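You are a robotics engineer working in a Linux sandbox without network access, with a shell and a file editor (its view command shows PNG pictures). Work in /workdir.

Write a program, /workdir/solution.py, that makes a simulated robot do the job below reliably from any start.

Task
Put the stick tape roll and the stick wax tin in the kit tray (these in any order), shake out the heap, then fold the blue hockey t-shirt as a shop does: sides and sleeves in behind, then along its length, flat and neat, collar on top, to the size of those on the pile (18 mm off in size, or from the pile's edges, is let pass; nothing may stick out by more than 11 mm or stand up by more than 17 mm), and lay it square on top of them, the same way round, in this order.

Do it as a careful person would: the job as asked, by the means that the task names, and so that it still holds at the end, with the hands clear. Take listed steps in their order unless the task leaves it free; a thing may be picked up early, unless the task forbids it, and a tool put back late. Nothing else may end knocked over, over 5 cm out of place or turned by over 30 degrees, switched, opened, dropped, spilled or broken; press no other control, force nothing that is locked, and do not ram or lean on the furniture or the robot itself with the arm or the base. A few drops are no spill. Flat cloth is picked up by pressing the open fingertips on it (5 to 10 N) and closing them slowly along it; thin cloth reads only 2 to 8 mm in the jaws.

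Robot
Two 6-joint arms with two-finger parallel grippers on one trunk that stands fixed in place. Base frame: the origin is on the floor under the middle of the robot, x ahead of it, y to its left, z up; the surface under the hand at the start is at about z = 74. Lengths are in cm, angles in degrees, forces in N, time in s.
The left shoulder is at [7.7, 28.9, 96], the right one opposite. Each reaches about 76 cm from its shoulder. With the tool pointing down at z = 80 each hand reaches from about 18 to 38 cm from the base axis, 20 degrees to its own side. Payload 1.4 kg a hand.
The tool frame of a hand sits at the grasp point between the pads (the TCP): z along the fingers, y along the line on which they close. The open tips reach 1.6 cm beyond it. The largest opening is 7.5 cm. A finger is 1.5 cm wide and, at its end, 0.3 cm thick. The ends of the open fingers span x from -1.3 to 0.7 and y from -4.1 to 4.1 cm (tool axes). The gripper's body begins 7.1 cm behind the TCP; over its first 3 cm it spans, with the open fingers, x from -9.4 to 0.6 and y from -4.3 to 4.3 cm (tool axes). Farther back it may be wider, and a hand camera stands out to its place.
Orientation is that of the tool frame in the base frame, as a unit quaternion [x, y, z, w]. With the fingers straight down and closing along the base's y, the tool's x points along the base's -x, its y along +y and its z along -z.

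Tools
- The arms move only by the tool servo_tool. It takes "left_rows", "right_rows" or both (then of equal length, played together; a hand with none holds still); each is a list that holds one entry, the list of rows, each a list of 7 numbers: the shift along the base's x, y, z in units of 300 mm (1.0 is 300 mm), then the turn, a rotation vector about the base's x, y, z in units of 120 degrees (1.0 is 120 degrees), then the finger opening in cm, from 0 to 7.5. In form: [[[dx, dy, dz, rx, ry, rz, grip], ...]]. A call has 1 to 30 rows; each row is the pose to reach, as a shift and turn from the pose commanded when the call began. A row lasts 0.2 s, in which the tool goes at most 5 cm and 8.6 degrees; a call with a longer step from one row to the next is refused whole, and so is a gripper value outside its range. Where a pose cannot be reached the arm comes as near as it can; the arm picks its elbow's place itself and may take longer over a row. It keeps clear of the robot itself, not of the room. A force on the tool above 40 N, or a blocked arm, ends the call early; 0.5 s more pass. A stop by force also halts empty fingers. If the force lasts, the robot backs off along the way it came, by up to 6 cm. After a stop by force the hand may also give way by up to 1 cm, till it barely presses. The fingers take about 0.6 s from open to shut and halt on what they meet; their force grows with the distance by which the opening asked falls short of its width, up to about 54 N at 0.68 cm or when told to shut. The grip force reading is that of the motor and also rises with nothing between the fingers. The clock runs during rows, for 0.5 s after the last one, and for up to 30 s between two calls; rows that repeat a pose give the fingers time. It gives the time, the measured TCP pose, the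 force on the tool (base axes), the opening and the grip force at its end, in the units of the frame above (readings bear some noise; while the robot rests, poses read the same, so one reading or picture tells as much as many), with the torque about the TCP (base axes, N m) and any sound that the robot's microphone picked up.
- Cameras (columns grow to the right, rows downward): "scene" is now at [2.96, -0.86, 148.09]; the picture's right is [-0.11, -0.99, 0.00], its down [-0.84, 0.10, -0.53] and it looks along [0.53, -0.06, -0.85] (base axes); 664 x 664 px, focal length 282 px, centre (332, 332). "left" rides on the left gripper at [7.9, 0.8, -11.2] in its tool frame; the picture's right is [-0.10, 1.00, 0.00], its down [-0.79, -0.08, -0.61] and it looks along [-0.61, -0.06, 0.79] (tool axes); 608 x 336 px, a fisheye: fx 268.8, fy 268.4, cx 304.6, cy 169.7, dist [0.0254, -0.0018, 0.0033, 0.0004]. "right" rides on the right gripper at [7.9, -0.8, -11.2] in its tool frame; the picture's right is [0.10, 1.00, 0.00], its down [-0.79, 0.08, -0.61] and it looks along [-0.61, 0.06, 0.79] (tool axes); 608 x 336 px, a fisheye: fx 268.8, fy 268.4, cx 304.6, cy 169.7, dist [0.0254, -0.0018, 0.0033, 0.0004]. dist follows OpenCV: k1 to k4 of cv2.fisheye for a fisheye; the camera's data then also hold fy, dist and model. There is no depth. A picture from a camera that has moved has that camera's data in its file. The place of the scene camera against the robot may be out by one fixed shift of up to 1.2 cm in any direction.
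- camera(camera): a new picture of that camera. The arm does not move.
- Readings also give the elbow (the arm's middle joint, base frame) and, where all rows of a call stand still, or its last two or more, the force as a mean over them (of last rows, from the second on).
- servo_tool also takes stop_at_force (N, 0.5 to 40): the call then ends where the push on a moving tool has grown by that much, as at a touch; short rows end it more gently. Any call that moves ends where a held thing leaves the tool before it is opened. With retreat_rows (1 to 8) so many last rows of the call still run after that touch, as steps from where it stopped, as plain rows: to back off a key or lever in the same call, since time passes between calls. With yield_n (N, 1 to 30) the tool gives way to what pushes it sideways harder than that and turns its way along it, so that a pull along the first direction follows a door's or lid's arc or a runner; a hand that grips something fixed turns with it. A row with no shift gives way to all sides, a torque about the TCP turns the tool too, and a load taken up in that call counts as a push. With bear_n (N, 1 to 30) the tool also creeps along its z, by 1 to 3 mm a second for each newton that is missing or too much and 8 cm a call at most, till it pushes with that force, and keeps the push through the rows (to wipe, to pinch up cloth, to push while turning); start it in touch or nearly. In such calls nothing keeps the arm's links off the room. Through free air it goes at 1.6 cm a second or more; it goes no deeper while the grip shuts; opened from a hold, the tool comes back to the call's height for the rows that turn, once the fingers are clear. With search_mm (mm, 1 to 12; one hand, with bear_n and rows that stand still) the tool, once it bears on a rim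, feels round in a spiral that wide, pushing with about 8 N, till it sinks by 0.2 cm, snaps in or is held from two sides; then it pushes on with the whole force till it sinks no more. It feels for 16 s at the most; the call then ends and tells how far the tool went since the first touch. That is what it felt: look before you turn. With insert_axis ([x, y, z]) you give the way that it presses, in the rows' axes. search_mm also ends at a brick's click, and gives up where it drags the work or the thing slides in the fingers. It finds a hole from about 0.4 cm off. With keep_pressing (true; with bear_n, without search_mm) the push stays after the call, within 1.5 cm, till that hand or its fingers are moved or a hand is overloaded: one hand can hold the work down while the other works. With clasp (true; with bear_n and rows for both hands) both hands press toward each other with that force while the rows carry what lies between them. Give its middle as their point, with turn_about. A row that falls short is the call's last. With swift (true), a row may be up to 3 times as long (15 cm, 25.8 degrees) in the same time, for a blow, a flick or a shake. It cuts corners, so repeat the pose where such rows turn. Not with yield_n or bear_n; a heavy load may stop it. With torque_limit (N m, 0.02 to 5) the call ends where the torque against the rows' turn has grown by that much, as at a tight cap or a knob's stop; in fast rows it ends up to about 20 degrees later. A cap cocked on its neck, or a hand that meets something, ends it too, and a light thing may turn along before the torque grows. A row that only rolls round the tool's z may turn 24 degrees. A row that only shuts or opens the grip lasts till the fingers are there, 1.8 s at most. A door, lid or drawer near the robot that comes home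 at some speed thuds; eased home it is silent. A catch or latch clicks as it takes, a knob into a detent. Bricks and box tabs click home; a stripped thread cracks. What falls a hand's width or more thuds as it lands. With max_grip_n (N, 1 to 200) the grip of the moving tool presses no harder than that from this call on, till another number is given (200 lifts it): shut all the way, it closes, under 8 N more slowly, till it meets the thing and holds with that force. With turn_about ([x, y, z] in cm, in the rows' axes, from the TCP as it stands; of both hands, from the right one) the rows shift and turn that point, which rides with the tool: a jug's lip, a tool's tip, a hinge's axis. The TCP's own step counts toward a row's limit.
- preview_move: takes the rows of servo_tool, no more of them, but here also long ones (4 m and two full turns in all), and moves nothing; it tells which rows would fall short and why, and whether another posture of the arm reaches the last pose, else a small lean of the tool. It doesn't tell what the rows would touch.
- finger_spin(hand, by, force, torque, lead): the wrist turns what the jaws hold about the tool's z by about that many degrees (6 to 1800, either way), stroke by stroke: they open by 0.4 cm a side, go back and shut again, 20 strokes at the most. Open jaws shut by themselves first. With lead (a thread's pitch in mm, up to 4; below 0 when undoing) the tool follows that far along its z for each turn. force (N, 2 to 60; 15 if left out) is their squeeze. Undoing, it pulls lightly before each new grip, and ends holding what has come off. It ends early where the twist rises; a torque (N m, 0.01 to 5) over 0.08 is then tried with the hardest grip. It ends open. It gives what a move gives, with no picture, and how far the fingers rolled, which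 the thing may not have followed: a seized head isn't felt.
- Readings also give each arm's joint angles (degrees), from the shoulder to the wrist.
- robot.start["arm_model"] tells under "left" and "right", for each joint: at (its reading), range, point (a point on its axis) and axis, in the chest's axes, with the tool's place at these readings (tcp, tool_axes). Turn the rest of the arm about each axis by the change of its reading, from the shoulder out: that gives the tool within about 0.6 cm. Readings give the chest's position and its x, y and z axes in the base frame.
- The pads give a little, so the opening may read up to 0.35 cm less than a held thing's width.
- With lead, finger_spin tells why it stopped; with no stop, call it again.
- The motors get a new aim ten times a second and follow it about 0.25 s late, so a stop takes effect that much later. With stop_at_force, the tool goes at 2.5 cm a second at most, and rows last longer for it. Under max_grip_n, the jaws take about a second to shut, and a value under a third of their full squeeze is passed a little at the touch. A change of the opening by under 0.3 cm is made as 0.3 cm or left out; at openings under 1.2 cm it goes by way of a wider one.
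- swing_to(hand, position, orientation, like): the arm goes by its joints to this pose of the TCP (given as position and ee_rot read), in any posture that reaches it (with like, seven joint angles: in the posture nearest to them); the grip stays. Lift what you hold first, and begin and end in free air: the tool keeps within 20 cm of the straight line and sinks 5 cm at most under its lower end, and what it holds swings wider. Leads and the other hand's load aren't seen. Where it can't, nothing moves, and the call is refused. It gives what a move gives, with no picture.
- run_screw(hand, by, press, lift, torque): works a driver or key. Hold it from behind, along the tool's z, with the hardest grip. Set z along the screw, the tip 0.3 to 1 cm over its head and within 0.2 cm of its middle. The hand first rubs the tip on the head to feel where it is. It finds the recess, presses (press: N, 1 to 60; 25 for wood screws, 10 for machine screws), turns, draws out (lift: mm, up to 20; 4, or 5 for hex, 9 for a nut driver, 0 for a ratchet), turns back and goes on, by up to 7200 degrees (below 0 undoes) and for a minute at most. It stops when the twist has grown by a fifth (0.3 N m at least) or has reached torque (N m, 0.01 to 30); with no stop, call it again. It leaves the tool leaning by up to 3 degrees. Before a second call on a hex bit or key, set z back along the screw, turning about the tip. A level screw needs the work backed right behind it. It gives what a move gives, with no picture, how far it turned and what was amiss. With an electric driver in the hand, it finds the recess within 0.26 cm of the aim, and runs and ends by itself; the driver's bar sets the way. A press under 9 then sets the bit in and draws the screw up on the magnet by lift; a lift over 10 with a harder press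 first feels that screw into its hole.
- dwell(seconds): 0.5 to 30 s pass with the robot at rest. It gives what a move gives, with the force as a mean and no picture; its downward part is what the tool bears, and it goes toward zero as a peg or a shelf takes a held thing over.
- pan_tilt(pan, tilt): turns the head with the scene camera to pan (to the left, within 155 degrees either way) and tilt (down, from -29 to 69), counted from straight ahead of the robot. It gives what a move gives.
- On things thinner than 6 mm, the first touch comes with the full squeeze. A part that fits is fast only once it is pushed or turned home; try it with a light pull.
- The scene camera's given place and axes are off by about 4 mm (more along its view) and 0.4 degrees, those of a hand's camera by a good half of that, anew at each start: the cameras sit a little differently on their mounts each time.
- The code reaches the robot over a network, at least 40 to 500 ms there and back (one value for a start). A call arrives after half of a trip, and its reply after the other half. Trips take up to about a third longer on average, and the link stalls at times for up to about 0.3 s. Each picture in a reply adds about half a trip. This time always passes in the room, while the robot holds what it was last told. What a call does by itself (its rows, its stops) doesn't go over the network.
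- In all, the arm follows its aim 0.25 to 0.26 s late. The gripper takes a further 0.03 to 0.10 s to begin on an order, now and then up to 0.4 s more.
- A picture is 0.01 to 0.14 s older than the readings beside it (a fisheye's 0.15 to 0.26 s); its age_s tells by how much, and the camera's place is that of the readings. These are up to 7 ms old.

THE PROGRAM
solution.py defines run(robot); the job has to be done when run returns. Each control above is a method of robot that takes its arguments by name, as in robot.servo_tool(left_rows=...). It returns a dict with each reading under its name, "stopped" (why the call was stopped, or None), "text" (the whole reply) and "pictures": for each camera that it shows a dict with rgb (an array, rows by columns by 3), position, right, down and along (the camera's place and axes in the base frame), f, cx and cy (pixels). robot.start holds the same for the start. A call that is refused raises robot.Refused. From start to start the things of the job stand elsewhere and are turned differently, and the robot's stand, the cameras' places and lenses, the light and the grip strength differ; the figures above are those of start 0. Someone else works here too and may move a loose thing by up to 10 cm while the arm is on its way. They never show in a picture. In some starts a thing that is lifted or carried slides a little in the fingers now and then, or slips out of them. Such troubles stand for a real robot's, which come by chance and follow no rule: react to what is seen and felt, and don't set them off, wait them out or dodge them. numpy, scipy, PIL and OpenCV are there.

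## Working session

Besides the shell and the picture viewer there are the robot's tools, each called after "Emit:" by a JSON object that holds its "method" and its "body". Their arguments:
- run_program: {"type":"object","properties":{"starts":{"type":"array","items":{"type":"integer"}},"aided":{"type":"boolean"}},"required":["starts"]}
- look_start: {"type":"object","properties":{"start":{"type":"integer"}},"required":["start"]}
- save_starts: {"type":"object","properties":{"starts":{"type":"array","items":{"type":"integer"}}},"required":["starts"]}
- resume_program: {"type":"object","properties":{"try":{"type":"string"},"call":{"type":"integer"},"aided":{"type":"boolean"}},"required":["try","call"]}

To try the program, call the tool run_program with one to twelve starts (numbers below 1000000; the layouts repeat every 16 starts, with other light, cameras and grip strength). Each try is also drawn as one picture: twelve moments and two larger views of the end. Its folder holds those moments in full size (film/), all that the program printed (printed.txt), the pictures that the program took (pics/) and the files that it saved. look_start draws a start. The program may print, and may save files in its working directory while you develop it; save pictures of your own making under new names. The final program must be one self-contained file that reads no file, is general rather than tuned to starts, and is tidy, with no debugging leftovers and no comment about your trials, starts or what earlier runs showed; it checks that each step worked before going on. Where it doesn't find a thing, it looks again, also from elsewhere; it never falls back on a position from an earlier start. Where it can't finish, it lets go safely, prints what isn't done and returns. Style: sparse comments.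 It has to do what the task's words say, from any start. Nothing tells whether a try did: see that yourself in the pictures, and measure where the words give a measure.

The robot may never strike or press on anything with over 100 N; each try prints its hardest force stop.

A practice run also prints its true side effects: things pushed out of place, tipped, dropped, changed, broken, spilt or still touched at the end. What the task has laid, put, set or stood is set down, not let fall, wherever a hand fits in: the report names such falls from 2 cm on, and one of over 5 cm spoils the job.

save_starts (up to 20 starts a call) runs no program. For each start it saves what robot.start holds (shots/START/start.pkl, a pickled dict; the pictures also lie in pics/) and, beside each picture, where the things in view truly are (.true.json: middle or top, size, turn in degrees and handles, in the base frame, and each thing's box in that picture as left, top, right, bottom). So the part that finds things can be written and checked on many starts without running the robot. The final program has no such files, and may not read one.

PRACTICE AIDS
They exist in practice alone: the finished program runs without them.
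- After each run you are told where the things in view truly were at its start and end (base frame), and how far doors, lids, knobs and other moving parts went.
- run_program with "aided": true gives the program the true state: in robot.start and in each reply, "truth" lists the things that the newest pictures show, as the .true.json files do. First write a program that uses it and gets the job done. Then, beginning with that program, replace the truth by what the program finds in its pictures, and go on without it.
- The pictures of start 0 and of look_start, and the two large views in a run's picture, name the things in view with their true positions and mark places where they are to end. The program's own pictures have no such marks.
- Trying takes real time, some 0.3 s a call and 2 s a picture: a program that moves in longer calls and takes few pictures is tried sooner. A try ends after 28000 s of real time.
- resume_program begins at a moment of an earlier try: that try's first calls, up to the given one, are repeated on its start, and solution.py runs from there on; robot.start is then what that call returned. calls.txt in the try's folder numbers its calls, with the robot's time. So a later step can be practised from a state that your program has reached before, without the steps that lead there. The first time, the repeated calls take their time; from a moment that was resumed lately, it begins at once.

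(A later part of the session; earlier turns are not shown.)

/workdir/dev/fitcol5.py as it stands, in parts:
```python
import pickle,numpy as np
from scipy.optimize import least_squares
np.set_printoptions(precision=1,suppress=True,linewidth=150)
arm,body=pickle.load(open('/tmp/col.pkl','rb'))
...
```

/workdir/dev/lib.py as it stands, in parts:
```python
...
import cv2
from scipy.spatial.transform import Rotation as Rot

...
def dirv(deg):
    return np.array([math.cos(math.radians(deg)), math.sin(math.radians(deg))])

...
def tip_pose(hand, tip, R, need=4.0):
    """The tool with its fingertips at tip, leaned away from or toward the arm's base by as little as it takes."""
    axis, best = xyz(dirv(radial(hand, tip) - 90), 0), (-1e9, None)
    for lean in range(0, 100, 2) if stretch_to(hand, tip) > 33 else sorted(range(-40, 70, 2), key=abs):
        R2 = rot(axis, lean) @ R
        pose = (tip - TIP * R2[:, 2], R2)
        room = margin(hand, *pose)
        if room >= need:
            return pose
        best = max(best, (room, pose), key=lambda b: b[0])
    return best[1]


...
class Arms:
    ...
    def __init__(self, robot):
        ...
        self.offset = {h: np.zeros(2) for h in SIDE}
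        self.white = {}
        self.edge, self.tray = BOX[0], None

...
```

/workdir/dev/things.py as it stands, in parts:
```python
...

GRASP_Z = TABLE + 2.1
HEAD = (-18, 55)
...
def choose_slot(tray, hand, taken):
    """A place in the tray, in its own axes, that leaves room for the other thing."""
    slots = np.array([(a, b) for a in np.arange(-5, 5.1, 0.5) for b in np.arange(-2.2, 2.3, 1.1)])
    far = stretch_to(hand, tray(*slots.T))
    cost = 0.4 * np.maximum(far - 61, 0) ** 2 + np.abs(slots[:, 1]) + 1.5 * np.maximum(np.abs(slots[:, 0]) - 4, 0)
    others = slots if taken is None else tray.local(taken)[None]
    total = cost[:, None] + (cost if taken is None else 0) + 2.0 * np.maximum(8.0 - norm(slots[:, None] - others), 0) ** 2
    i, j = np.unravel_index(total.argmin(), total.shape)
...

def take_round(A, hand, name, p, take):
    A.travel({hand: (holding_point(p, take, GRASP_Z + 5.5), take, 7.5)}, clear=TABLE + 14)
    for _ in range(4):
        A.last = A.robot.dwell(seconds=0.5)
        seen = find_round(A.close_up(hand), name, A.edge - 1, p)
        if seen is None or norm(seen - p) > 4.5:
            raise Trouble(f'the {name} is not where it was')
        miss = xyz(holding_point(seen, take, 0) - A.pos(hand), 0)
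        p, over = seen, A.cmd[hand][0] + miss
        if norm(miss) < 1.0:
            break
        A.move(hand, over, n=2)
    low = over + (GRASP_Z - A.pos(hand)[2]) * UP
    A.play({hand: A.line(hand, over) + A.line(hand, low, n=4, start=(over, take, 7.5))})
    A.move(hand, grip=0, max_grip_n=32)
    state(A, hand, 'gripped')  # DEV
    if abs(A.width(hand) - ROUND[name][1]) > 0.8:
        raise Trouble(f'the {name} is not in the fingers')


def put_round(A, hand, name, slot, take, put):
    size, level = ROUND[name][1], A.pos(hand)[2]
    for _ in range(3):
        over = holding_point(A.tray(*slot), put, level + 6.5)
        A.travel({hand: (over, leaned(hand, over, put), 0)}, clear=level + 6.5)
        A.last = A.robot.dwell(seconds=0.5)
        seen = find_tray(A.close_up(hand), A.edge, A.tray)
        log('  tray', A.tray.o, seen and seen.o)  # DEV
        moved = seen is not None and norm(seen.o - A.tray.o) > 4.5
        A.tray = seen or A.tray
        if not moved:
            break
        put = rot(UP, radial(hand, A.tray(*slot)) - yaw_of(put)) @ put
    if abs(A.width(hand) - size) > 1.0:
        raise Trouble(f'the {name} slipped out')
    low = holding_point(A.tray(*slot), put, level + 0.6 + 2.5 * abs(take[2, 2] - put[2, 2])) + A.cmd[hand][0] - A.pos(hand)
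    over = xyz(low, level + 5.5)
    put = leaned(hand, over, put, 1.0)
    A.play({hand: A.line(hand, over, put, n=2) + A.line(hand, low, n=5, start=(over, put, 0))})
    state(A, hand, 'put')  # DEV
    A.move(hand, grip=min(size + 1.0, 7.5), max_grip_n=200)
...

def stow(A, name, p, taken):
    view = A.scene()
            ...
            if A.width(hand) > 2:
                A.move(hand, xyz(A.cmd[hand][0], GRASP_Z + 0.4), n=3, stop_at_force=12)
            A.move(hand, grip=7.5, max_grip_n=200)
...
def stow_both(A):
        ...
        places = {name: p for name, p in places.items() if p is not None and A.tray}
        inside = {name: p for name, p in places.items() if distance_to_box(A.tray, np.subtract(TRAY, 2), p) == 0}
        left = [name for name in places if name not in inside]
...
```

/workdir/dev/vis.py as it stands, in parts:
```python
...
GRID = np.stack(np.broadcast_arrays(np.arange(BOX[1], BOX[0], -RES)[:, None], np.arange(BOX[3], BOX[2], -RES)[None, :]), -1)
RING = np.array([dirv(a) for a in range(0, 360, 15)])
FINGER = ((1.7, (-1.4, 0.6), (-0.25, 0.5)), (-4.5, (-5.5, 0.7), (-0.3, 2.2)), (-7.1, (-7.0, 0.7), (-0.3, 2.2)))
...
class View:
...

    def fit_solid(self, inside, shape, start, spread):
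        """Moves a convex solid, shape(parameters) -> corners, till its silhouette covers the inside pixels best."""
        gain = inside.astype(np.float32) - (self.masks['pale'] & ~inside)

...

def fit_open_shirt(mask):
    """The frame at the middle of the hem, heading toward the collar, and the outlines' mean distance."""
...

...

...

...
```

View /workdir/v/a.png

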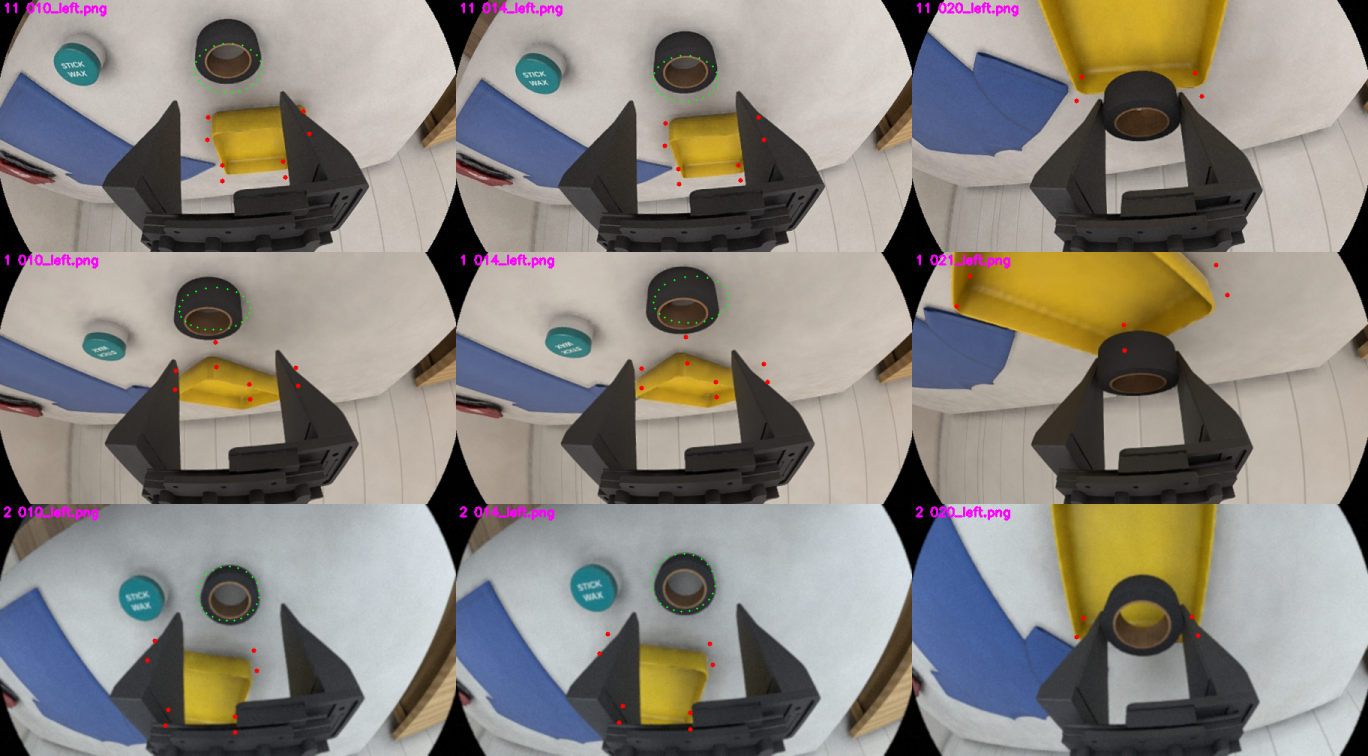

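```bash
cd /workdir; mkdir -p dev_old2; cp dev/*.py dev_old2/; python3 - <<'E'
import re
def sub(f,a,b,n=1):
    s=open(f).read(); assert a in s,(f,a); open(f,'w').write(s.replace(a,b,n))
L='/workdir/dev/lib.py'
sub(L,"from scipy.spatial.transform","from scipy.optimize import least_squares\nfrom scipy.spatial.transform")
sub(L,"""    return np.array([math.cos(math.radians(deg)), math.sin(math.radians(deg))])""","""    return np.stack([np.cos(np.radians(deg)), np.sin(np.radians(deg))], -1)""")
sub(L,'''    """The tool with its fingertips at tip, leaned away from or toward the arm's base by as little as it takes."""
    axis, best = xyz(dirv(radial(hand, tip) - 90), 0), (-1e9, None)
    for lean in range(0, 100, 2) if stretch_to(hand, tip) > 33 else sorted(range(-40, 70, 2), key=abs):
        R2 = rot(axis, lean) @ R
        pose = (tip - TIP * R2[:, 2], R2)
        room = margin(hand, *pose)
        if room >= need:
            return pose
        best = max(best, (room, pose), key=lambda b: b[0])
    return best[1]
''','''    """The tool with its fingertips at tip, leaned for reach or off the trunk by as little as it takes."""
    axis, best = xyz(dirv(radial(hand, tip) - 90), 0), (-1e9, None)
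    for off_trunk in range(0, 41, 5) if tip[0] < 34 else (0,):
        for lean in range(0, 80, 2) if stretch_to(hand, tip) > 33 else sorted(range(-40, 70, 2), key=abs):
            R2 = rot([0, 1, 0], off_trunk) @ rot(axis, lean) @ R
            pose = (tip - TIP * R2[:, 2], R2)
            room = margin(hand, *pose)
            if room >= need:
                return pose
            best = max(best, (room, pose), key=lambda b: b[0])
    return best[1]
''')
sub(L,"        self.white = {}\n","        self.floor = {h: 0.3 for h in SIDE}\n        self.white = {}\n")
V='/workdir/dev/vis.py'
sub(V,"RING = np.array([dirv(a) for a in range(0, 360, 15)])","RING = dirv(np.arange(0, 360, 15))")
sub(V,'''def fit_open_shirt(mask):
    """The frame at the middle of the hem, heading toward the collar, and the outlines' mean distance."""
    field, centre = outside_by(mask), GRID[mask].mean(0)
    rim = through([*SHIRT, SHIRT[0]], 1.0) - [MIDDLE, 0]
''','''def fit_shirt(mask, folded=0, near=None):
    """The frame at the middle of the hem, heading toward the collar, and the outlines' mean distance.

    folded names the side that is turned in: 1 for the left, -1 for the right."""
    field, centre = outside_by(mask), GRID[mask].mean(0)
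    rim = through([*SHIRT, SHIRT[0]], 1.0) - [MIDDLE, 0]
    rim = rim[folded * rim[:, 1] < 7]
''')
sub(V,'''    q, best = climb(score, max(((*centre, a) for a in range(-180, 180, 10)), key=score), (1, 1, 4))
''','''    yaws = range(-180, 180, 10) if near is None else near + np.arange(-20, 21, 5)
    q, best = climb(score, max(((*(centre + 4 * folded * dirv(a + 90)), a) for a in yaws), key=score), (1, 1, 4))
''')
sub(V,'''def shift_of_outline(''','''def side_in_view(view, F, s, stations, height=0.8):
    """(a, distance from the middle line) of the cloth's outline on the side s, where the arms don't hide it."""
    out = np.arange(4, 24, 0.1)
    uv = view.pixel(F(stations[:, None] + 0 * out, s * out + 0 * stations[:, None], height))
    blue, seen = (sample(view.masks[name], uv) > 0.5 for name in ('blue', 'seen'))
    ends = [np.argmax(np.convolve(~row, np.ones(8), 'valid') == 8) for row in blue]
    return np.array([(a, out[i]) for a, i, row in zip(stations, ends, seen) if i > 8 and row[i - 3:i + 5].all()]).reshape(-1, 2)


def fit_packet(view, guess, size, ground):
    """The middle of the folded t-shirt, which lies over the heights ground(points)."""
    rim = through(np.array([(1, 1), (1, -1), (-1, -1), (-1, 1), (1, 1)]) * np.array(size) / 2, 3.0)

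    def solid(q):
        points = Frame(q, q[2])(*rim.T)
        return np.concatenate([xyz(points, TABLE + ground(points) + h) for h in (0.7, 1.6)])

    inside = filled(view.masks['blue'])
    q, cover = max((view.fit_solid(inside, solid, (*guess.o, guess.yaw + d), (1.5, 1.5, 5), ~inside & view.masks['seen'])
                    for d in (-12, 0, 12)), key=lambda f: f[1])
    return Frame(q, q[2]), cover


def shift_of_outline(''')
sub(V,'''    def fit_solid(self, inside, shape, start, spread):''','''    def fit_solid(self, inside, shape, start, spread, outside=None):''')
sub(V,'''- (self.masks['pale'] & ~inside)''','''- (self.masks['pale'] & ~inside if outside is None else outside)''')
T='/workdir/dev/things.py'
s=open(T).read()
i=s.index('def take_round'); j=s.index('def stow(')
s=s[:i]+'''def take_round(A, hand, name, p, take):
    A.travel({hand: (holding_point(p + A.offset[hand], take, GRASP_Z + 5.5), take, 7.5)}, clear=TABLE + 14)
    for look in range(4):
        A.last = A.robot.dwell(seconds=0.5)
        seen = find_round(A.close_up(hand), name, A.edge - 1, p)
        if seen is None or norm(seen - p) > 3.2:
            raise Trouble(f'the {name} is not where it was')
        miss = holding_point(seen, take, GRASP_Z + 3.0) - A.pos(hand)
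        log('  seen', seen - p, 'miss', miss)  # DEV
        if look and abs(miss @ take[:, 1]) < 0.4 and norm(miss) < 1.0:
            break
        A.move(hand, A.cmd[hand][0] + miss, n=3)
    A.offset[hand] = seen - p
    A.move(hand, A.cmd[hand][0] + miss - 3.0 * UP, n=4, stop_at_force=14)
    if A.pos(hand)[2] > GRASP_Z + 1.2:
        raise Trouble(f'a finger came down on the {name}')
    A.move(hand, grip=0, max_grip_n=36)
    state(A, hand, 'gripped')  # DEV
    if abs(A.width(hand) - ROUND[name][1]) > 0.8:
        raise Trouble(f'the {name} is not in the fingers')


def put_round(A, hand, name, slot, take, put):
    size, level = ROUND[name][1], A.pos(hand)[2]
    for _ in range(3):
        over = holding_point(A.tray(*slot) + A.offset[hand], put, level + 5.5)
        A.travel({hand: (over, leaned(hand, over, put), 0)}, clear=level + 5.5)
        seen = find_tray(A.scene(), A.edge, A.tray)
        log('  tray', A.tray.o, A.tray.yaw, seen and (seen.o, seen.yaw))  # DEV
        if seen is not None and norm(seen(*slot) - A.tray(*slot)) < 1.5:
            break
        A.tray = look_for(A, lambda view: find_tray(view, A.edge)) or A.tray
        slot = slot if norm(A.tray(*slot) - over[:2]) < norm(A.tray(*-slot) - over[:2]) else -slot
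        put = rot(UP, radial(hand, A.tray(*slot)) - yaw_of(put)) @ put
    rest = level + 0.5 + 2.5 * abs(take[2, 2] - put[2, 2])
    for share in (1, 0.4):
        if abs(A.width(hand) - size) > 1.0:
            raise Trouble(f'the {name} slipped out')
        low = holding_point(A.tray(*slot * share) + A.offset[hand], put, rest) + A.cmd[hand][0] - A.pos(hand)
        put = leaned(hand, low + 4.5 * UP, put, 1.0)
        A.move(hand, low + 4.5 * UP, put, n=2)
        A.move(hand, low, n=5, stop_at_force=10)
        state(A, hand, 'put')  # DEV
        if A.pos(hand)[2] < rest + 1.2:
            break
        A.move(hand, xyz(A.cmd[hand][0], rest + 4.5), n=2)
    else:
        raise Trouble(f'the {name} does not go down in the tray')
    A.move(hand, grip=min(size + 1.0, 7.5), max_grip_n=200)
    over = A.cmd[hand][0] + 8 * UP - 2 * xyz(put[:, 2], 0)
    A.move(hand, over, leaned(hand, over, put), n=4)


'''+s[j:]
s=s.replace("GRASP_Z = TABLE + 2.1","GRASP_Z = TABLE + 2.3")
s=s.replace("1.5 * np.maximum(np.abs(slots[:, 0]) - 4, 0)","1.5 * np.maximum(np.abs(slots[:, 0]) - 3.5, 0)").replace("np.maximum(8.0 - norm","np.maximum(7.2 - norm").replace("np.arange(-5, 5.1, 0.5) for b in np.arange(-2.2, 2.3, 1.1)","np.arange(-4, 4.1, 0.5) for b in np.arange(-1.6, 1.7, 0.8)")
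s=s.replace("""A.move(hand, xyz(A.cmd[hand][0], GRASP_Z + 0.4), n=3, stop_at_force=12)""","""A.travel({hand: (holding_point(p + A.offset[hand], take, GRASP_Z + 1.5), take, 0)}, clear=GRASP_Z + 5.5)
                A.move(hand, xyz(A.cmd[hand][0], GRASP_Z), n=3, stop_at_force=10)""")
s=s.replace("distance_to_box(A.tray, np.subtract(TRAY, 2), p) == 0}","distance_to_box(A.tray, np.subtract(TRAY, ROUND[name][1]), p) < 0.5}")
open(T,'w').write(s)
E
cat > dev/moves.py <<'E'


# ---------------------------------------------------------------- handling cloth

HOVER = 2.8
OPENING = 2.6
PITCHES = (0, 6, -6, 12, -12, 18, -18, 24, 29, 33, 37, 40, 43)


def can_stand(A, hand, p, R, spare=0.0):
    """Whether the fingertips can come down at p, and spare cm farther out."""
    at = xyz(p + A.offset[hand], TABLE) - TIP * R[:, 2]
    camera = at + R @ CAMERA
    if A.tray and camera[2] < TABLE + 7 and distance_to_box(A.tray, TRAY, camera) < 3.5:
        return False
    return all(margin(hand, at + d, R) >= 2.5 for d in (xyz(spare * dirv(radial(hand, at)), 0), HOVER * UP))


def stances(A, hand, points, yaw, slack=40):
    """(cost, tool axes) with both fingertips level, closing across the line of yaw or nearly; best first."""
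    points, found = np.reshape(points, (-1, 2)), []
    for off in range(-slack, slack + 1, 10):
        for facing in (yaw + off, yaw + off + 180):
            turned = abs(wrap(facing - radial(hand, points.mean(0))))
            options = ((pitch, spare) for spare in (2.0, 0.7) for pitch in PITCHES if turned < 112)
            for pitch, spare in options:
                R = tool(facing, pitch)
                if all(can_stand(A, hand, p, R, spare) for p in points):
                    found.append((abs(off) * min(1, 45 / slack) ** 2 + 0.8 * abs(pitch) + 0.1 * turned - 15 * spare, R))
                    break
    return sorted(found, key=lambda f: f[0])


def choose_stances(A, spots, slack=40):
    """spots: hand -> (point or points, yaw). Returns hand -> (first point, tool axes), with the arms clear of each other."""
    options = {h: stances(A, h, p, yaw, slack) for h, (p, yaw) in spots.items()}
    points = {h: np.reshape(p, (-1, 2)) for h, (p, _) in spots.items()}
    if not all(options.values()):
        raise Trouble('the cloth is out of reach')
    if len(spots) == 1:
        return {h: (points[h][0], options[h][0][1]) for h in spots}

    def cost(pair):
        gap = min(gap_between(*((xyz(points[h][i], TABLE) - TIP * R[:, 2], R) for h, (_, R) in zip(SIDE, pair))) for i in (0, -1))
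        return pair[0][0] + pair[1][0] + 40 * max(2.5 - gap, 0)

    best = min(((a, b) for a in options['left'][:8] for b in options['right'][:8]), key=cost)
    return {h: (points[h][0], R) for h, (_, R) in zip(SIDE, best)}


def pitch_of(R):
    return math.degrees(math.asin(R[:2, 2] @ dirv(yaw_of(R))))


def sight(A, hand, p, R, mask, height):
    """Learns how far from the scene camera's places the hand finds the cloth. A low view tells little about distance."""
    shift, misfit = shift_of_outline(A.close_up(hand), mask, p, A.offset[hand], height + A.floor[hand])
    log('  outline', hand, 'at', p, 'was', A.offset[hand], 'now', shift, 'misfit', misfit, 'pitch', pitch_of(R), 'yaw', yaw_of(R))  # DEV
    if misfit > 0.9 or norm(shift) > 5:
        raise Trouble('the t-shirt is not where it was')
    facing = dirv(yaw_of(R))
    A.offset[hand] = shift + facing * (facing @ (A.offset[hand] - shift)) * np.clip((pitch_of(R) - 10) / 45, 0, 0.65)


def press(A, rows, force):
    return A.play(rows, bear_n=force, **OPT.get('axis', {}))


def touch(A, spec, opening, mask=None, thick=0.3, force=6):
    """Sets the open fingertips on the cloth; with a mask, the hands' cameras correct the places first."""
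    A.travel({h: (xyz(p + A.offset[h], TABLE + thick + HOVER) - TIP * R[:, 2], R, opening) for h, (p, R) in spec.items()},
             clear=TABLE + 10)
    rows, aims = {}, {}
    for h, (p, R) in spec.items():
        if mask is not None:
            sight(A, h, p, R, mask, thick)
        steeper = (tool(yaw_of(R), pitch) for pitch in np.arange(pitch_of(R), 47, 2))
        R = next((R2 for R2 in steeper if can_stand(A, h, p, R2, 1.2)), R)
        aims[h] = xyz(p + A.offset[h] - OPT.get('creep', 1.0) * R[:2, 2], TABLE + A.floor[h] + 0.6)
        low = A.tip(h) + aims[h] - A.felt_tip(h) - TIP * R[:, 2]
        rows[h] = [(low + lift * UP, R, opening) for lift in (1.2 + thick, 0.6, 0)]
    before = {h: A.last[h + '_ft_force'][2] for h in spec}
    A.play(rows)
    for _ in range(3):
        press(A, {h: [A.now(h)] * 5 for h in spec}, force)
        if all(A.last[h + '_ft_force'][2] - before[h] > 0.4 * force for h in spec):
            break
    for h in spec:
        A.floor[h] = float(np.clip(A.felt_tip(h)[2] - TABLE - 0.2, -0.3, 1.2))
        state(A, h, 'touch'); log('    off aim', (A.felt_tip(h) - aims[h]))  # DEV


def pinch(A, spec, opening, mask=None, thick=0.3, force=6):
    touch(A, spec, opening, mask, thick, force)
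    openings = [*np.arange(opening - 0.6, 1.25, -0.6), 0, 0]
    press(A, {h: [(A.cmd[h][0] + 0.05 * (-1) ** i * UP, A.cmd[h][1], g) for i, g in enumerate(openings)] for h in spec}, force)
    if any(A.grip[h] != 0 or A.width(h) > 1.2 for h in spec):
        A.play({h: [(*A.cmd[h], 0)] * 4 for h in spec})
    for h in spec: state(A, h, 'closed')  # DEV
    check_hold(A, spec)


def check_hold(A, hands):
    if any(A.width(h) < 0.03 for h in hands):
        raise Trouble('the cloth is not in the fingers')


def carry(A, paths, step=3.5):
    if not A.glide(paths, step):
        raise Trouble('the move with the cloth was cut short')
    check_hold(A, paths)


def nudge(A, shifts, step=1.5):
    carry(A, {h: ([A.tip(h) + shift], A.cmd[h][1]) for h, shift in shifts.items()}, step)


def let_go(A, onward, opening=2.5):
    """Opens, strokes on along the given shifts to uncurl the cloth's end, and lifts."""
    rows = {}
    for h, shift in onward.items():
        tip, R = A.tip(h), A.cmd[h][1]
        way = [tip + xyz(shift, 0) * k + UP * z for k, z in ((0.5, 0.1), (1, 0.4), (1.2, 3), (1.2, 7))]
        rows[h] = [(*A.cmd[h], opening)] + [(*tip_pose(h, p, R, 1.0), opening) for p in way]
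    A.play(kept_apart(rows) if len(rows) == 2 else rows)


def slide(A, F, G, places, opening=3.0, across=None):
    """Presses on the cloth at places (hand -> point of F) and takes them to the same points of G."""
    spots = {h: ([F(*at), G(*at)], F.yaw if across is None else across) for h, at in places.items()}
    touch(A, choose_stances(A, spots, 90 if across is None else 40), opening, force=5)
    n = max(len(through(points, 1.5)) for points, _ in spots.values())
    press(A, {h: [(A.cmd[h][0] + xyz(p - points[0], 0), A.cmd[h][1], opening) for p in through(points, n=n)]
              for h, (points, _) in spots.items()}, 5)
    for h in places: state(A, h, 'slid'); log('    wanted', G(*places[h]) + A.offset[h])  # DEV
    A.play({h: [(*tip_pose(h, A.tip(h) + z * UP, A.cmd[h][1], 1.0), opening) for z in (2, 6)] for h in places})
    A.park()
E
cat > dev/fold.py <<'E'


# ---------------------------------------------------------------- folding

HALF = {'left': 9.6, 'right': 10.4}
HELD = {'left': (1.3, 16.1), 'right': (33.7, 22.2)}
SHOULDER = 47.4


def beyond(value, limit):
    return np.maximum(value - limit, 0)


def tray_cost(A, points, room):
    return 0 if A.tray is None else 6 * beyond(room, distance_to_box(A.tray, TRAY, points).min())


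def side_cost(A, G, s):
    """How awkward it is to fold the side s of the t-shirt lying at G; the left hand has the hem, the right the cuff."""
    total = 6 * beyond(A.edge + 0.5, G(0, np.array([-10, 17]) * s)[:, 0].min())
    for h, (a, b) in HELD.items():
        points = G(a, s * np.array([b + 1, 2 * HALF[h] - b]))
        total += 3 * beyond(stretch_to(h, points), (58.5, 62)[h == 'right']).sum()
        total += 3 * beyond(21 + 0.5 * np.clip(stretch_to(h, points) - 44, 0, 16), points[:, 0]).sum()
    return total


def make_room(A, F, pile):
    """Pulls the open t-shirt to where the left side can be folded."""
    def cost(G):
        rim = G(*through([*SHIRT, SHIRT[0]], 3.0).T)
        return (side_cost(A, G, 1) + 0.3 * norm(G.o - F.o) + tray_cost(A, rim, 0.5)
                + 4 * beyond(1.5, distance_to_box(pile, PILE, rim).min()))

    G = min((Frame(F.o + [x, y], F.yaw) for x in range(-12, 13) for y in range(-16, 17)), key=cost)
    log('room', G.o - F.o, cost(F), cost(G))  # DEV
    if cost(F) - cost(G) < 5:
        return False
    pull = unit(F.local(G.o))
    at = max((at for at in [25.3, 0] + np.arange(8, 22)[:, None] * pull
              if abs(at[1]) < 16 and 3 < at[0] < 43 and stretch_to('right', G(*at)) < 61), key=lambda at: at @ pull, default=(25.3, 0))
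    slide(A, F, G, {'right': at}, 7.5)
    return True


def line_through(points, expected):
    """Offsets at the hem's and the cuff's stations, drawn toward the expected ones where few points are seen."""
    t = points[:, :1] / 38
    rows = np.r_[np.c_[1 - t, t], [[0.3, 0], [0, 0.3], [0.6, -0.6]]]
    misses = np.r_[points[:, 1] - rows[:-3] @ expected, 0, 0, 0]
    return expected + least_squares(lambda q: rows @ q - misses, [0, 0], loss='soft_l1', f_scale=0.4).x


def fold_side(A, F, mask, s, other):
    """Turns in the side s by its hem corner and its cuff. other: the opposite outline's offsets at hem and chest."""
    cuff = Frame(F(32.6, s * 24.23), F.yaw + s * 28)
    spots = {'left': (F(1.0, s * 17.25), F.yaw + s * (5 if s > 0 else 45)), 'right': (cuff(0, -s * 1.0), cuff.yaw)}
    pinch(A, choose_stances(A, spots), OPENING, mask)
    aim = np.array(list(HALF.values()))
    if other[0] < 15:
        aim += np.clip(aim - other, -1.2, 1.2)
    inward, paths = xyz(-s * F.v, 0), {}
    for (h, (a, b)), half, crest, along in zip(HELD.items(), aim, (5.0, 8.5), (0.6, OPT.get('up', 1.0))):
        across = inward * (2 * b + 0.6 - 2 * half - 1.3 - 2.0) + xyz(F.u * along, 0)
        way = [A.felt_tip(h) + across * t + UP * z for t, z in ((0.1, 0.5 * crest), (0.28, 0.9 * crest), (0.5, crest), (0.78, 0.72 * crest), (1, 2.6))]
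        paths[h] = (way, tool(F.yaw if h == 'left' else F.yaw - s * 28))
    carry(A, paths, 3.0)
    view, stations = A.scene(), np.arange(2.0, 45, 2)
    opposite = side_in_view(view, F, -s, stations[stations < 27] if other[0] > 15 else stations, 0.5)
    drift = np.median(np.interp(opposite[:, 0], (0, 38), other) - opposite[:, 1]) if len(opposite) > 2 else 0.6
    fold = side_in_view(view, F, s, stations)
    wide = line_through(fold - [0, drift], aim + 1.0) - aim
    facts(A, 'held'); log('SIDE', s, 'aim', aim, 'drift', drift, len(opposite), 'wide', wide, '\n', fold.T)  # DEV
    for h in SIDE: A.close_up(h)  # DEV
    nudge(A, {h: inward * np.clip(2 * w, -1.5, 6) + UP * (TABLE + A.floor[h] + 2.0 - A.felt_tip(h)[2]) for h, w in zip(HELD, wide)})
    log('   then', (side_in_view(A.scene(), F, s, stations) - [0, drift]).T)  # DEV
    let_go(A, {h: OPT.get('brush', 2.5) * inward[:2] for h in SIDE})
    for h in SIDE: A.close_up(h)  # DEV
    A.park()


def shoulder_pull(A, G):
    """How far the strip at G has to come toward the robot for both hands to reach its shoulders."""
    pulls = np.arange(0.0, 30)
    far = np.max([stretch_to(h, G(SHOULDER - 1 - pulls, s * 9.5)) for h, s in SIDE.items()], 0)
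    cost = 3 * beyond(far, 58) + 20 * beyond(far, 62) + 1.5 * beyond(A.edge - 12, G(-pulls, 0)[:, 0]) ** 1.5 + 0.2 * pulls
    return pulls[cost.argmin()], cost.min()


def place_for_right_side(A, F):
    def cost(G):
        pull, awkward = shoulder_pull(A, G)
        edge = G(np.arange(-pull, 50, 2), 10.4)
        return side_cost(A, G, -1) + awkward + tray_cost(A, edge, 3.5) + 0.1 * norm(G.o - F.o) + 0.15 * abs(G.yaw)

    return min((Frame((x, y), yaw) for x in np.arange(22, 36) for y in np.arange(-20, 2) for yaw in range(-14, 9, 2)), key=cost)


def look_at_shirt(A, folded=0, near=None):
    A.park()
    view = A.scene()
    mask = view.cloth(0.4)
    F, misfit = fit_shirt(mask, folded, near)
    facts(A, 'shirt'); log('FIT', folded, F.o, F.yaw, misfit)  # DEV
    return view, mask, F


def fold_sides(A, pile):
    view, mask, F = look_at_shirt(A)
    if make_room(A, F, pile):
        view, mask, F = look_at_shirt(A)
    fold_side(A, F, mask, 1, np.full(2, 18.25))
    view, mask, F = look_at_shirt(A, 1, F.yaw)
    log('   left', side_in_view(view, F, 1, np.arange(2.0, 47, 2)).T)  # DEV
    G = place_for_right_side(A, F)
    log('place', G.o, G.yaw, shoulder_pull(A, G))  # DEV
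    slide(A, F, G, {'left': (7, 6.5), 'right': (30, 6.5)})
    view, mask, F = look_at_shirt(A, 1, G.yaw)
    left = side_in_view(view, F, 1, np.arange(2.0, 47, 2))
    log('   left', left.T)  # DEV
    fold_side(A, F, mask, -1, line_through(left, np.array(list(HALF.values()))))
    return F


def hem_in_sight(A, hand, F):
    """Where the hand's camera sees the hem and the side edge beside the fingertips, in F."""
    view, s = A.close_up(hand), SIDE[hand]
    tip, z = F.local(A.felt_tip(hand)), TABLE + 0.8 + A.floor[hand]
    a, b = np.moveaxis(F.local(GRID), -1, 0)
    blue, seen = opened(view.plan('blue', z), 1), grown(view.plan('seen', z), -2)
    lane = blue & (np.abs(b - tip[1] + 1.5 * s) < 1.5) & (a > tip[0] - 12)
    if lane.sum() < 30:
        return None
    hem = np.sort(a[lane])[:24].mean() - 0.12
    band = blue & (np.abs(a - hem - 1.5) < 1) & (np.abs(b - tip[1]) < 7)
    side = s * np.sort(s * b[band])[-12:].mean()
    probes = to_cell([F(hem - 0.5, tip[1] - 1.5 * s), F(hem + 1.5, side + 0.5 * s)])
    return np.array([hem, side]) if sample(seen, probes).min() > 0.5 else None


def fold_length(A, F):
    F, length, sides = oblong(GRID[A.scene().cloth()], F.yaw)
    pull = shoulder_pull(A, F)[0]
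    facts(A, 'strip'); log('STRIP', F.o, F.yaw, length, 'pull', pull, '\n', sides.T, np.diff(sides).T)  # DEV
    G = Frame(F(-pull, 0), F.yaw)
    slide(A, F, G, {'right': (max(A.edge + 2, 24) - G.o[0], 0)}, 7.5, F.yaw)
    mask = A.scene().cloth(0.9)
    points = GRID[mask]
    F, seen, sides = oblong(points[points[:, 0] > A.edge + 4], G.yaw)
    facts(A, 'slid'); log('STRIP', F.o, F.yaw, seen, '\n', sides.T)  # DEV
    spots = {}
    for h, s in SIDE.items():
        out = dirv(F.yaw + s * 58)
        spots[h] = (points[np.argsort(points @ out)[-6:]].mean(0) - OPT.get('inset', 1.1) * out, F.yaw - s * 32)
    pinch(A, choose_stances(A, spots, 20), OPT.get('corner', 3.0), mask, 0.9)
    held = {h: F.local(A.felt_tip(h)) for h in SIDE}
    span = (held['left'][1] - held['right'][1]) / 2 - 0.2
    mid = (held['left'] + held['right']) / 2
    facing = {h: F.yaw - s * OPT.get('face', 85) for h, s in SIDE.items()}
    ahead = (max(A.edge + 4, 28) + 30.5 - F(*mid)[0]) / F.u[0]
    carry(A, {h: ([F(held[h][0], held[h][1], 5), F(mid[0] + ahead, mid[1] + s * span, 15), F(mid[0] + ahead, mid[1] + s * span, 24)],
                  tool(facing[h])) for h, s in SIDE.items()}, 2.5)
    points = GRID[A.scene().cloth()]
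    H, _, sides = oblong(points[points[:, 0] < points[:, 0].min() + 16], F.yaw)
    facts(A, 'ahead'); log('HEM', H.o, H.yaw, 'span', span, '\n', sides.T)  # DEV
    H = Frame(H.o + (A.offset['left'] + A.offset['right']) / 2, (H.yaw + F.yaw) / 2)
    turns = np.radians(np.arange(88, 166, 13))
    way = np.c_[23.6 + 19.8 * np.cos(turns), 1.5 + 19.3 * np.sin(turns)]
    carry(A, {h: ([H(a, s * span, z) for a, z in way], tool(facing[h])) for h, s in SIDE.items()})
    sights = {h: hem_in_sight(A, h, H) for h in SIDE}
    facts(A, 'over', True); log('sights', sights, {h: H.local(A.felt_tip(h)) for h in SIDE})  # DEV
    found = {h: v - H.local(A.felt_tip(h)) for h, v in sights.items() if v is not None}
    sideways = np.mean([v[1] for v in found.values()]) if len(found) == 2 else 0.0
    to_hem = {h: found[h][0] if h in found else -H.local(A.felt_tip(h))[0] for h in SIDE}
    nudge(A, {h: xyz(H.u * (to_hem[h] + 2.2) + H.v * sideways, TABLE + A.floor[h] + 2.6 - A.felt_tip(h)[2]) for h in SIDE})
    facts(A, 'down', True); log('sights', {h: hem_in_sight(A, h, H) for h in SIDE}, {h: H.local(A.felt_tip(h)) for h in SIDE})  # DEV
    let_go(A, {h: -OPT.get('brush', 2.5) * H.u for h in SIDE})
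    for h in SIDE: A.close_up(h)  # DEV
    A.park()
    return H.yaw + 180


# ---------------------------------------------------------------- onto the pile

def towing_path(A, start, goal, trail):
    """The hand's places and headings that take the point trailing it from start to goal, each (point, heading)."""
    t = np.linspace(0, 1, 41)
    distance = norm(goal[0] - start[0])

    def roll(q):
        headings = np.interp(t, np.linspace(0, 1, 9), [start[1], *q[1:], goal[1]])
        steps = dirv((headings[1:] + headings[:-1]) / 2) * q[0] / 40
        points = start[0] + np.r_[[[0, 0]], np.cumsum(steps, 0)]
        return points + trail * dirv(headings), headings, points

    def residuals(q):
        hand, headings, points = roll(q)
        late = 1 + 2 * np.clip(1.5 - (1 - t[1:]) * distance / 16, 0, 1)
        return np.r_[6 * (points[-1] - goal[0]), 2 * beyond(stretch_to('right', hand), 70), 0.15 * (q[0] - distance),
                     0.06 * late * np.diff(headings), beyond(min(A.edge + 8, start[0][0]), points[:, 0])]

    bearing = goal[1] + wrap(heading(goal[0] - start[0]) - goal[1])
    guess = np.interp(np.arange(1, 8), (0, 3, 5, 8), (start[1], bearing, bearing, goal[1]))
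    return roll(least_squares(residuals, [distance, *guess], bounds=([0] + [-720] * 7, 720)).x)


def tow(A, pile, yaw):
    A.park('right', angle=85)
    view = A.scene()
    pile, mask = find_pile(view) or pile, view.cloth(1.2)
    F, length, sides = oblong(GRID[mask], yaw)
    size = (length, float(np.median(np.diff(sides))))
    facts(A, 'packet'); log('PACKET', F.o, F.yaw, size, 'print', print_area(view, mask, 2.0), 'pile', pile.o, pile.yaw, '\n', sides.T)  # DEV
    held = np.array([1.5 - length / 2, np.median(sides[:3, 0]) + 1.5])
    reach, slant = norm(held), heading(held)
    trail = reach + 77 / reach
    corner = F(length / 2 + held[0], held[1])
    pinch(A, choose_stances(A, {'right': (corner, F.yaw + slant)}, 20), OPT.get('tow', 5.0), mask, 1.2)
    F = Frame(F(length / 2, 0), F.yaw)
    twist = wrap(yaw_of(A.cmd['right'][1]) - F.yaw - slant)

    def trailing(P):
        return P.o - (trail - reach) * dirv(P.yaw + slant), P.yaw + slant

    def ground(points):
        drape = PILE_TOP * np.clip(1.15 - distance_to_box(pile, PILE, points) / 8, 0, 1)
        return np.maximum(drape, A.felt_tip('right')[2] - TABLE - 1.2 - 0.4 * norm(points - F(*held)))

    for stop in OPT.get('stops', (32, 15, 7, 0)):
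        hand, headings, points = towing_path(A, trailing(F), trailing(pile), trail)
        left = np.linspace(1, 0, len(points)) * norm(np.diff(points, axis=0)).sum()
        n = max(int((left >= stop).sum()), 2)
        hand += A.tip('right')[:2] - hand[0]
        lift = np.clip(np.maximum((14 - distance_to_box(pile, PILE, hand)) / 9, (stretch_to('right', hand) - 56) / 10), 0, 1)
        z = TABLE + A.floor['right'] + 1.8 + lift * np.interp(left, (3, 14), (PILE_TOP, OPT.get('lift', 5.5)))
        way = through(np.c_[hand, z, headings / 20][:n], 3.0)
        rows = [(*tip_pose('right', p[:3], tool(20 * p[3] + twist), 3), 0) for p in way]
        A.play({'right': rows})
        check_hold(A, ['right'])
        guess = Frame(points[n - 1] + (trail - reach) * dirv(headings[n - 1]), headings[n - 1] - slant)
        F = guess
        F, cover = fit_packet(A.scene(), guess, size, ground)
        facts(A, 'tow'); state(A, 'right', 'tow'); log('TOW', stop, 'guess', pile.local(guess.o), guess.yaw - pile.yaw, 'seen', pile.local(F.o), F.yaw - pile.yaw, 'cover', cover)  # DEV
    for _ in range(2):
        along, across = Frame(F.o, F.yaw + slant).local(pile.o)
        share = (trail - reach) / trail
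        swing = (across * share + math.radians(pile.yaw - F.yaw) * trail * 0.35) / (share ** 2 + 0.35)
        shift = Frame((0, 0), F.yaw + slant)(max(along, -0.7), swing)
        if norm(shift) < 0.5:
            break
        nudge(A, {'right': xyz(shift, 0)})
        F, cover = fit_packet(A.scene(), F, size, ground)
        log('TRIM', shift, 'seen', pile.local(F.o), F.yaw - pile.yaw, 'cover', cover)  # DEV
    A.close_up('right')  # DEV
    let_go(A, {'right': (0, 0)}, 3.5)
    A.park(angle=85)
    F, cover = fit_packet(A.scene(), F, size, ground=lambda points: np.full(len(points), PILE_TOP))
    facts(A, 'end'); log('END', pile.local(F.o), F.yaw - pile.yaw, cover)  # DEV
    A.travel({'right': (*tip_pose('right', pile(-2, 0, 22), tool(radial('right', pile.o), -15)), 7.5)}); A.close_up('right'); A.park(angle=85)  # DEV
E
cat > dev/e8.py <<'E'


V = dict(axis=dict(insert_axis=[0, 0, -1]), creep=0.0)
OPT = {2: dict(face=85, brush=2.5, lift=5.5, **V),
       11: dict(face=60, brush=2.5, lift=5.5),
       1: dict(face=85, brush=1.5, lift=7, **V),
       12: dict(face=85, brush=2.5, lift=5.5, corner=3.6, inset=1.4)}.get(START % 16, V)


def run(robot):
    A = Arms(robot)
    try:
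        A.park(angle=85)
        robot.pan_tilt(pan=HEAD[0], tilt=HEAD[1])
        view = A.scene()
        A.edge, pile = find_edge(view), find_pile(view)
        log('edge', A.edge, OPT)
        log('left out', stow_both(A))
        if OPT.get('axis'):
            try:
                robot.servo_tool(right_rows=[[[0, 0, 0, 0, 0, 0, 7.5]]], bear_n=1, **OPT['axis'])
            except robot.Refused as e:
                log('REFUSED', e); OPT.pop('axis'); OPT.pop('creep')
            A.last = robot.dwell(seconds=0.5); A.cmd['right'] = A.pose('right')
        tow(A, pile, fold_length(A, fold_sides(A, pile)))
    except Exception:
        log(traceback.format_exc())
        facts(A, 'fail', True)
E
cat dev/mock.py | sed -n 1,140p
```

```text
"""Rough stand-in: one-layer PBD cloth without self contact, drawn into synthetic pictures."""
exec(open('/workdir/dev/all.py').read().replace("__name__='lib'","_main=__name__; __name__='lib'"))
import pickle, runpy, shutil
from matplotlib_free import inside_poly
class Refused(Exception): pass
H=2.0
def mesh():
    rim=through([*SHIRT,SHIRT[0]],0.1); idx={}; P=[]; tris=[]; quads=[]
    def pt(i,j):
        if (i,j) not in idx:
            p=np.array([i*H,j*H*1.014])
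            if not inside_poly(p,SHIRT): p=rim[norm(rim-p).argmin()]
            idx[i,j]=len(P); P.append(p)
        return idx[i,j]
    for i in range(26):
        for j in range(-15,15):
            if inside_poly(np.array([(i+.5)*H,(j+.5)*H*1.014]),SHIRT):
                q=[pt(i,j),pt(i+1,j),pt(i+1,j+1),pt(i,j+1)]; quads.append(q); tris+=[q[:3],[q[0],q[2],q[3]]]
    E={}
    for q in quads:
        for k in range(4): E[tuple(sorted((q[k],q[(k+1)%4])))]=(1,0.6)
        E[tuple(sorted((q[0],q[2])))]=(0.6,0.1); E[tuple(sorted((q[1],q[3])))]=(0.6,0.1)
    for (i,j),k in idx.items():
        for o in ((i+2,j),(i,j+2)):
            if o in idx and ((i+o[0])//2,(j+o[1])//2) in idx: E[k,idx[o]]=(0.5,0.002)
    P=np.array(P); cols=[]
    for (a,b),k in E.items():
        for used,l in cols:
            if a not in used and b not in used: break
        else: used,l=set(),[]; cols.append((used,l))
        used|={a,b}; l.append((a,b,norm(P[a]-P[b]),*k))
    return P,np.array(tris),[(c[:,0].astype(int),c[:,1].astype(int),c[:,2],c[:,3]/2,c[:,4]/2) for c in (np.array(l) for _,l in cols)]
UV,TRI,COLS=mesh()
tc=UV[TRI].mean(1); PRINT=((abs(tc[:,0]-37.5)<1.6)&(abs(tc[:,1])<6))|((abs(tc[:,0]-32)<4)&(abs(tc[:,1])<1.5))
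MARK=[norm(UV-p).argmin() for p in ((0,-18.25),(0,18.25),(38.6,27.4),(38.6,-27.4),(48.4,0))]
class Mock:
    Refused=Refused
    def __init__(s,i):
        s.rng=np.random.default_rng(i); s.start=pickle.load(open(f'/workdir/shots/{i%16}/start.pkl','rb')); s.t=0; s.n=0
        s.st={h:[np.array(s.start[h+'_position']),Rot.from_quat(s.start[h+'_ee_rot']).as_matrix(),7.5] for h in SIDE}
        s.cam=parked(i); V=View(s.cam,arms=PARK); s.E=find_edge(V)-1; s.pile=find_pile(V); s.tray=find_tray(V,s.E)
        m=V.cloth(0.4); F,r=fit_open_shirt(m); s.hold={}; s.force={h:0 for h in SIDE}
        s.shift=np.r_[s.rng.normal(0,0.6,2),0]
        s.X=F(*UV.T,0.2); s.V=0*s.X; s.order=np.zeros(len(UV)); s.awake=0
        if r>1:
            c=GRID[m].mean(0); X=np.c_[UV-[25,0],0*UV[:,0]]@Rot.random(random_state=i).as_matrix().T
            s.X=X*0.0+xyz(c,TABLE+30)+X; k=s.rng.integers(len(UV)); s.hold['x']=([k],np.zeros((1,3)))
            for z in [*[135]*8,*np.linspace(135,76,25)]: s.awake=2; s.step({'x':xyz(c+s.rng.normal(0,1.2,2),z)})
            del s.hold['x']; s.awake=4
            for _ in range(4): s.step({})
    def step(s,tips):
        if s.hold: s.awake=3
        if s.awake<=0: return
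        s.awake-=1; N=50; dt=0.2/N; X,V=s.X,s.V
        goals=[(np.array(ix),X[ix].copy(),tips[h]+off) for h,(ix,off) in s.hold.items()]
        w=np.ones(len(X))
        for ix,_,_ in goals: w[ix]=0
        W=[(w[a]/np.maximum(w[a]+w[b],1)*2,w[b]/np.maximum(w[a]+w[b],1)*2) for a,b,*_ in COLS]
        for k in range(N):
            V[:,2]-=500*dt; X0=X; X=X+V*dt
            for ix,a,b in goals: X[ix]=a+(b-a)*(k+1)/N
            for (a,b,L,ks,kc),(wa,wb) in zip(COLS,W):
                d=X[b]-X[a]; n=np.sqrt((d*d).sum(1))+1e-9; e=1-L/n; e*=np.where(e>0,ks,kc)
                X[a]+=d*(e*wa)[:,None]; X[b]-=d*(e*wb)[:,None]
            l=np.abs(s.pile.local(X)); g=TABLE+0.2+PILE_TOP*np.clip(np.minimum(PILE[0]/2+1-l[:,0],PILE[1]/2+1-l[:,1])/1.0,0,1)
            pen=np.where((X[:,0]>s.E)&(X0[:,2]>TABLE-0.5),g-X[:,2],0).clip(0)*w
            X[:,2]+=pen; d=X[:,:2]-X0[:,:2]; X[:,:2]-=d*np.minimum(1,0.45*np.minimum(pen,0.05)/(norm(d)+1e-9))[:,None]
            side=(X[:,0]>s.E)&(X0[:,2]<=TABLE-0.5)&(X[:,2]<TABLE)&(X[:,2]>TABLE-4); X[side,0]=s.E
            X[:,2]=X[:,2].clip(0); V=(X-X0)/dt*0.97; V[:,2]=np.where(pen>0.05,0,V[:,2])
        s.X,s.V=X,V; up=X[:,2]>g+1.2; s.order[up]=s.t+X[up,2]*0.01
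    def rep(s,stopped=None):
        X=s.X.round(1); r={'stopped':stopped,'clock':s.t,'pictures':{},'text':'','truth':[dict(name='blue',own_corners=X[MARK[:4]].tolist(),neck=X[MARK[4]].tolist(),top_z=X[:,2].max())]}
        for h,(p,R,g) in s.st.items():
            r[h+'_position']=p.round(2).tolist(); r[h+'_ee_rot']=Rot.from_matrix(R).as_quat().tolist(); r[h+'_width']=g if g>0 else 0.3*(h in s.hold); r[h+'_ft_force']=[0,0,s.force[h]]; r[h+'_grasp_force']=50 if g==0 else 0
        return r
    def servo_tool(s,**k):
        hs=[h for h in SIDE if h+'_rows' in k]; n=len(k[hs[0]+'_rows'][0]); assert 1<=n<=30; m=3 if k.get('swift') else 1
        base={h:list(s.st[h]) for h in hs}
        for h in hs:
            s.force[h]=k.get('bear_n',0)
            if 'bear_n' in k:
                p,R,_=base[h]; tip=p+TIP*R[:,2]; z=TABLE+0.3+PILE_TOP*(distance_to_box(s.pile,PILE,tip)==0); s.st[h][0]=base[h][0]=p+R[:,2]*(tip[2]-z)/-R[2,2]
        for j in range(n):
            for h in hs:
                r=k[h+'_rows'][0][j]; p0,R0,_=base[h]; pp,RR,g=s.st[h]
                p=p0+np.array(r[:3])*30; R=Rot.from_rotvec(np.radians(np.array(r[3:6])*120)).as_matrix()@R0
                assert norm(p-pp)<=5*m and np.degrees(norm(turn_between(RR,R)))<=8.6*m
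                q=ik(h,p,R)[0]; dq=np.abs(q-ik(h,pp,RR)[0]).max()
                if margin(h,p,R)<-1 or dq>35*m: print(f'  t={s.t:.0f} {h} row {j}/{n} margin {margin(h,p,R):.1f} p',p,'q',q.round(),'dq',round(dq))
                cam=p+R@CAMERA
                if cam[0]>s.E and cam[2]<TABLE+2.5+3.5*(distance_to_box(s.tray,TRAY,cam)<2)+4*(distance_to_box(s.pile,PILE,cam)<2): print(f'  t={s.t:.0f} {h} camera low',cam)
                s.st[h]=[p,R,r[6]]; tip=pp+TIP*RR[:,2]
                if r[6]==0 and g>0:
                    d=(s.X-tip)@RR; ix=np.where((abs(d[:,0])<1.3)&(abs(d[:,1])<2.0)&(abs(s.X[:,2]-tip[2])<3))[0]
                    if len(ix): s.hold[h]=(ix,(s.X[ix]-tip)*[0.6,0.6,0])
                elif r[6]>7 and 'bear_n' in k and norm(p-pp)>0.1 and h not in s.hold: s.hold[h]=(np.arange(len(s.X)),s.X-tip); s.R0=RR; s.off0=s.X-tip
                elif r[6]>0 and 'bear_n' not in k: s.hold.pop(h,None)
                if h in s.hold and r[6]>7: s.hold[h]=(s.hold[h][0],s.off0@(R@s.R0.T).T)
            gap=gap_between(*[s.st[h] for h in SIDE])
            if gap<1: print(f'  t={s.t:.0f} arms gap {gap:.1f}',*[s.st[h][0] for h in SIDE])
            s.t+=0.2; s.step({h:p+TIP*R[:,2] for h,(p,R,g) in s.st.items()})
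            if 'stop_at_force' in k and len(s.hold)==2:
                a,b=(s.hold[h][0] for h in SIDE)
                if norm(s.X[a].mean(0)-s.X[b].mean(0))>1.04*norm(UV[a][:,None]-UV[b]).min()+1: return s.rep('force')
        for _ in range(3): s.t+=0.2; s.step({h:p+TIP*R[:,2] for h,(p,R,g) in s.st.items()})
        return s.rep()
    def dwell(s,seconds): s.t+=seconds; return s.rep()
    def pan_tilt(s,**k): return s.rep()
    def camera(s,camera):
        if camera=='scene': pic=dict(s.cam); true=dict(pic,position=pic['position']+s.shift)
        else:
            p,R,g=s.st[camera]; pic=dict(s.start['pictures'][camera]); p0,R0=hand_pose(pic,camera)
            pic.update({k:R@R0.T@pic[k] for k in ('right','down','along')},position=p+R@R0.T@(pic['position']-p0)); true=pic
        V=View.__new__(View); V.pic=true; img=np.full(pic['rgb'].shape,(70,55,45),np.uint8)
        def poly(P,c,step=None):
            P=through([*P,P[0]],step) if step else P
            cv2.fillPoly(img,[np.round(V.pixel(P)*8).astype(np.int32)],c,cv2.LINE_8,3)
        poly(np.array([(s.E,70,74),(110,70,74),(110,-120,74),(s.E,-120,74.)]),(200,200,196),2)
        for F,size,hs,c in ((s.tray,TRAY,(0,3.5),(220,190,30)),(s.pile,PILE,(0,2),(110,110,115)),(s.pile,PILE,(2.5,3.8),(160,35,35))): img[V.covered(box_corners(F,size,hs))]=c
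        for a,size in ((4,(3,12)),(-2,(9,3))): img[V.covered(box_corners(Frame(s.pile(a,0),s.pile.yaw),size,(4.1,4.1)))]=230
        T=s.X[TRI]; nrm=np.cross(T[:,1]-T[:,0],T[:,2]-T[:,0]); front=(nrm*(true['position']-T[:,0])).sum(1)<0; o=s.order[TRI].mean(1)
        rank=o.argsort().argsort()/len(o); px=np.round(V.pixel(T)*8).astype(np.int32)
        for i in np.argsort(o+1e3*np.maximum(T[:,:,2].mean(1)-80,0)):
            if T[i,0,2]>TABLE-0.5 or T[i,0,0]<s.E: cv2.fillConvexPoly(img,px[i],(225,225,225) if front[i] and PRINT[i] else tuple(int(c*(0.85+0.25*front[i]+0.1*rank[i])) for c in (60,100,170)),cv2.LINE_8,3)
        img[V.behind_arms({h:s.st[h][:2] for h in SIDE}) if camera=='scene' else grown(V.behind_fingers(*s.st[camera])&(V.covered(np.array([p+R@v for v in ((-15,-9,2),(-15,9,2),(2,-9,2),(2,9,2),(-9,-9,-9),(-9,9,-9))]))),-3)]=60
        pic['rgb']=img; s.n+=1; f=f'pics/{s.n:03d}_{camera}'
        Image.fromarray(img).save(f+'.png'); json.dump({k:(v.tolist() if isinstance(v,np.ndarray) else v) for k,v in pic.items() if k!='rgb'},open(f+'.json','w'))
        r=s.rep(); r['pictures']={camera:pic}; return r
if _main=='__main__':
    for i in map(int,sys.argv[1:]):
        d=f'/workdir/runs/mock_start{i}'; shutil.rmtree(d,True); os.makedirs(d+'/pics'); os.chdir(d)
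        g=runpy.run_path('/workdir/solution.py'); G=g['run'].__globals__; m=Mock(i)
        def things(A): A.tray=find_tray(A.scene(),A.edge); return []
        G['stow_both']=things; t=time.time(); g['run'](m); print('start',i,'time',round(m.t),'real',round(time.time()-t))
```

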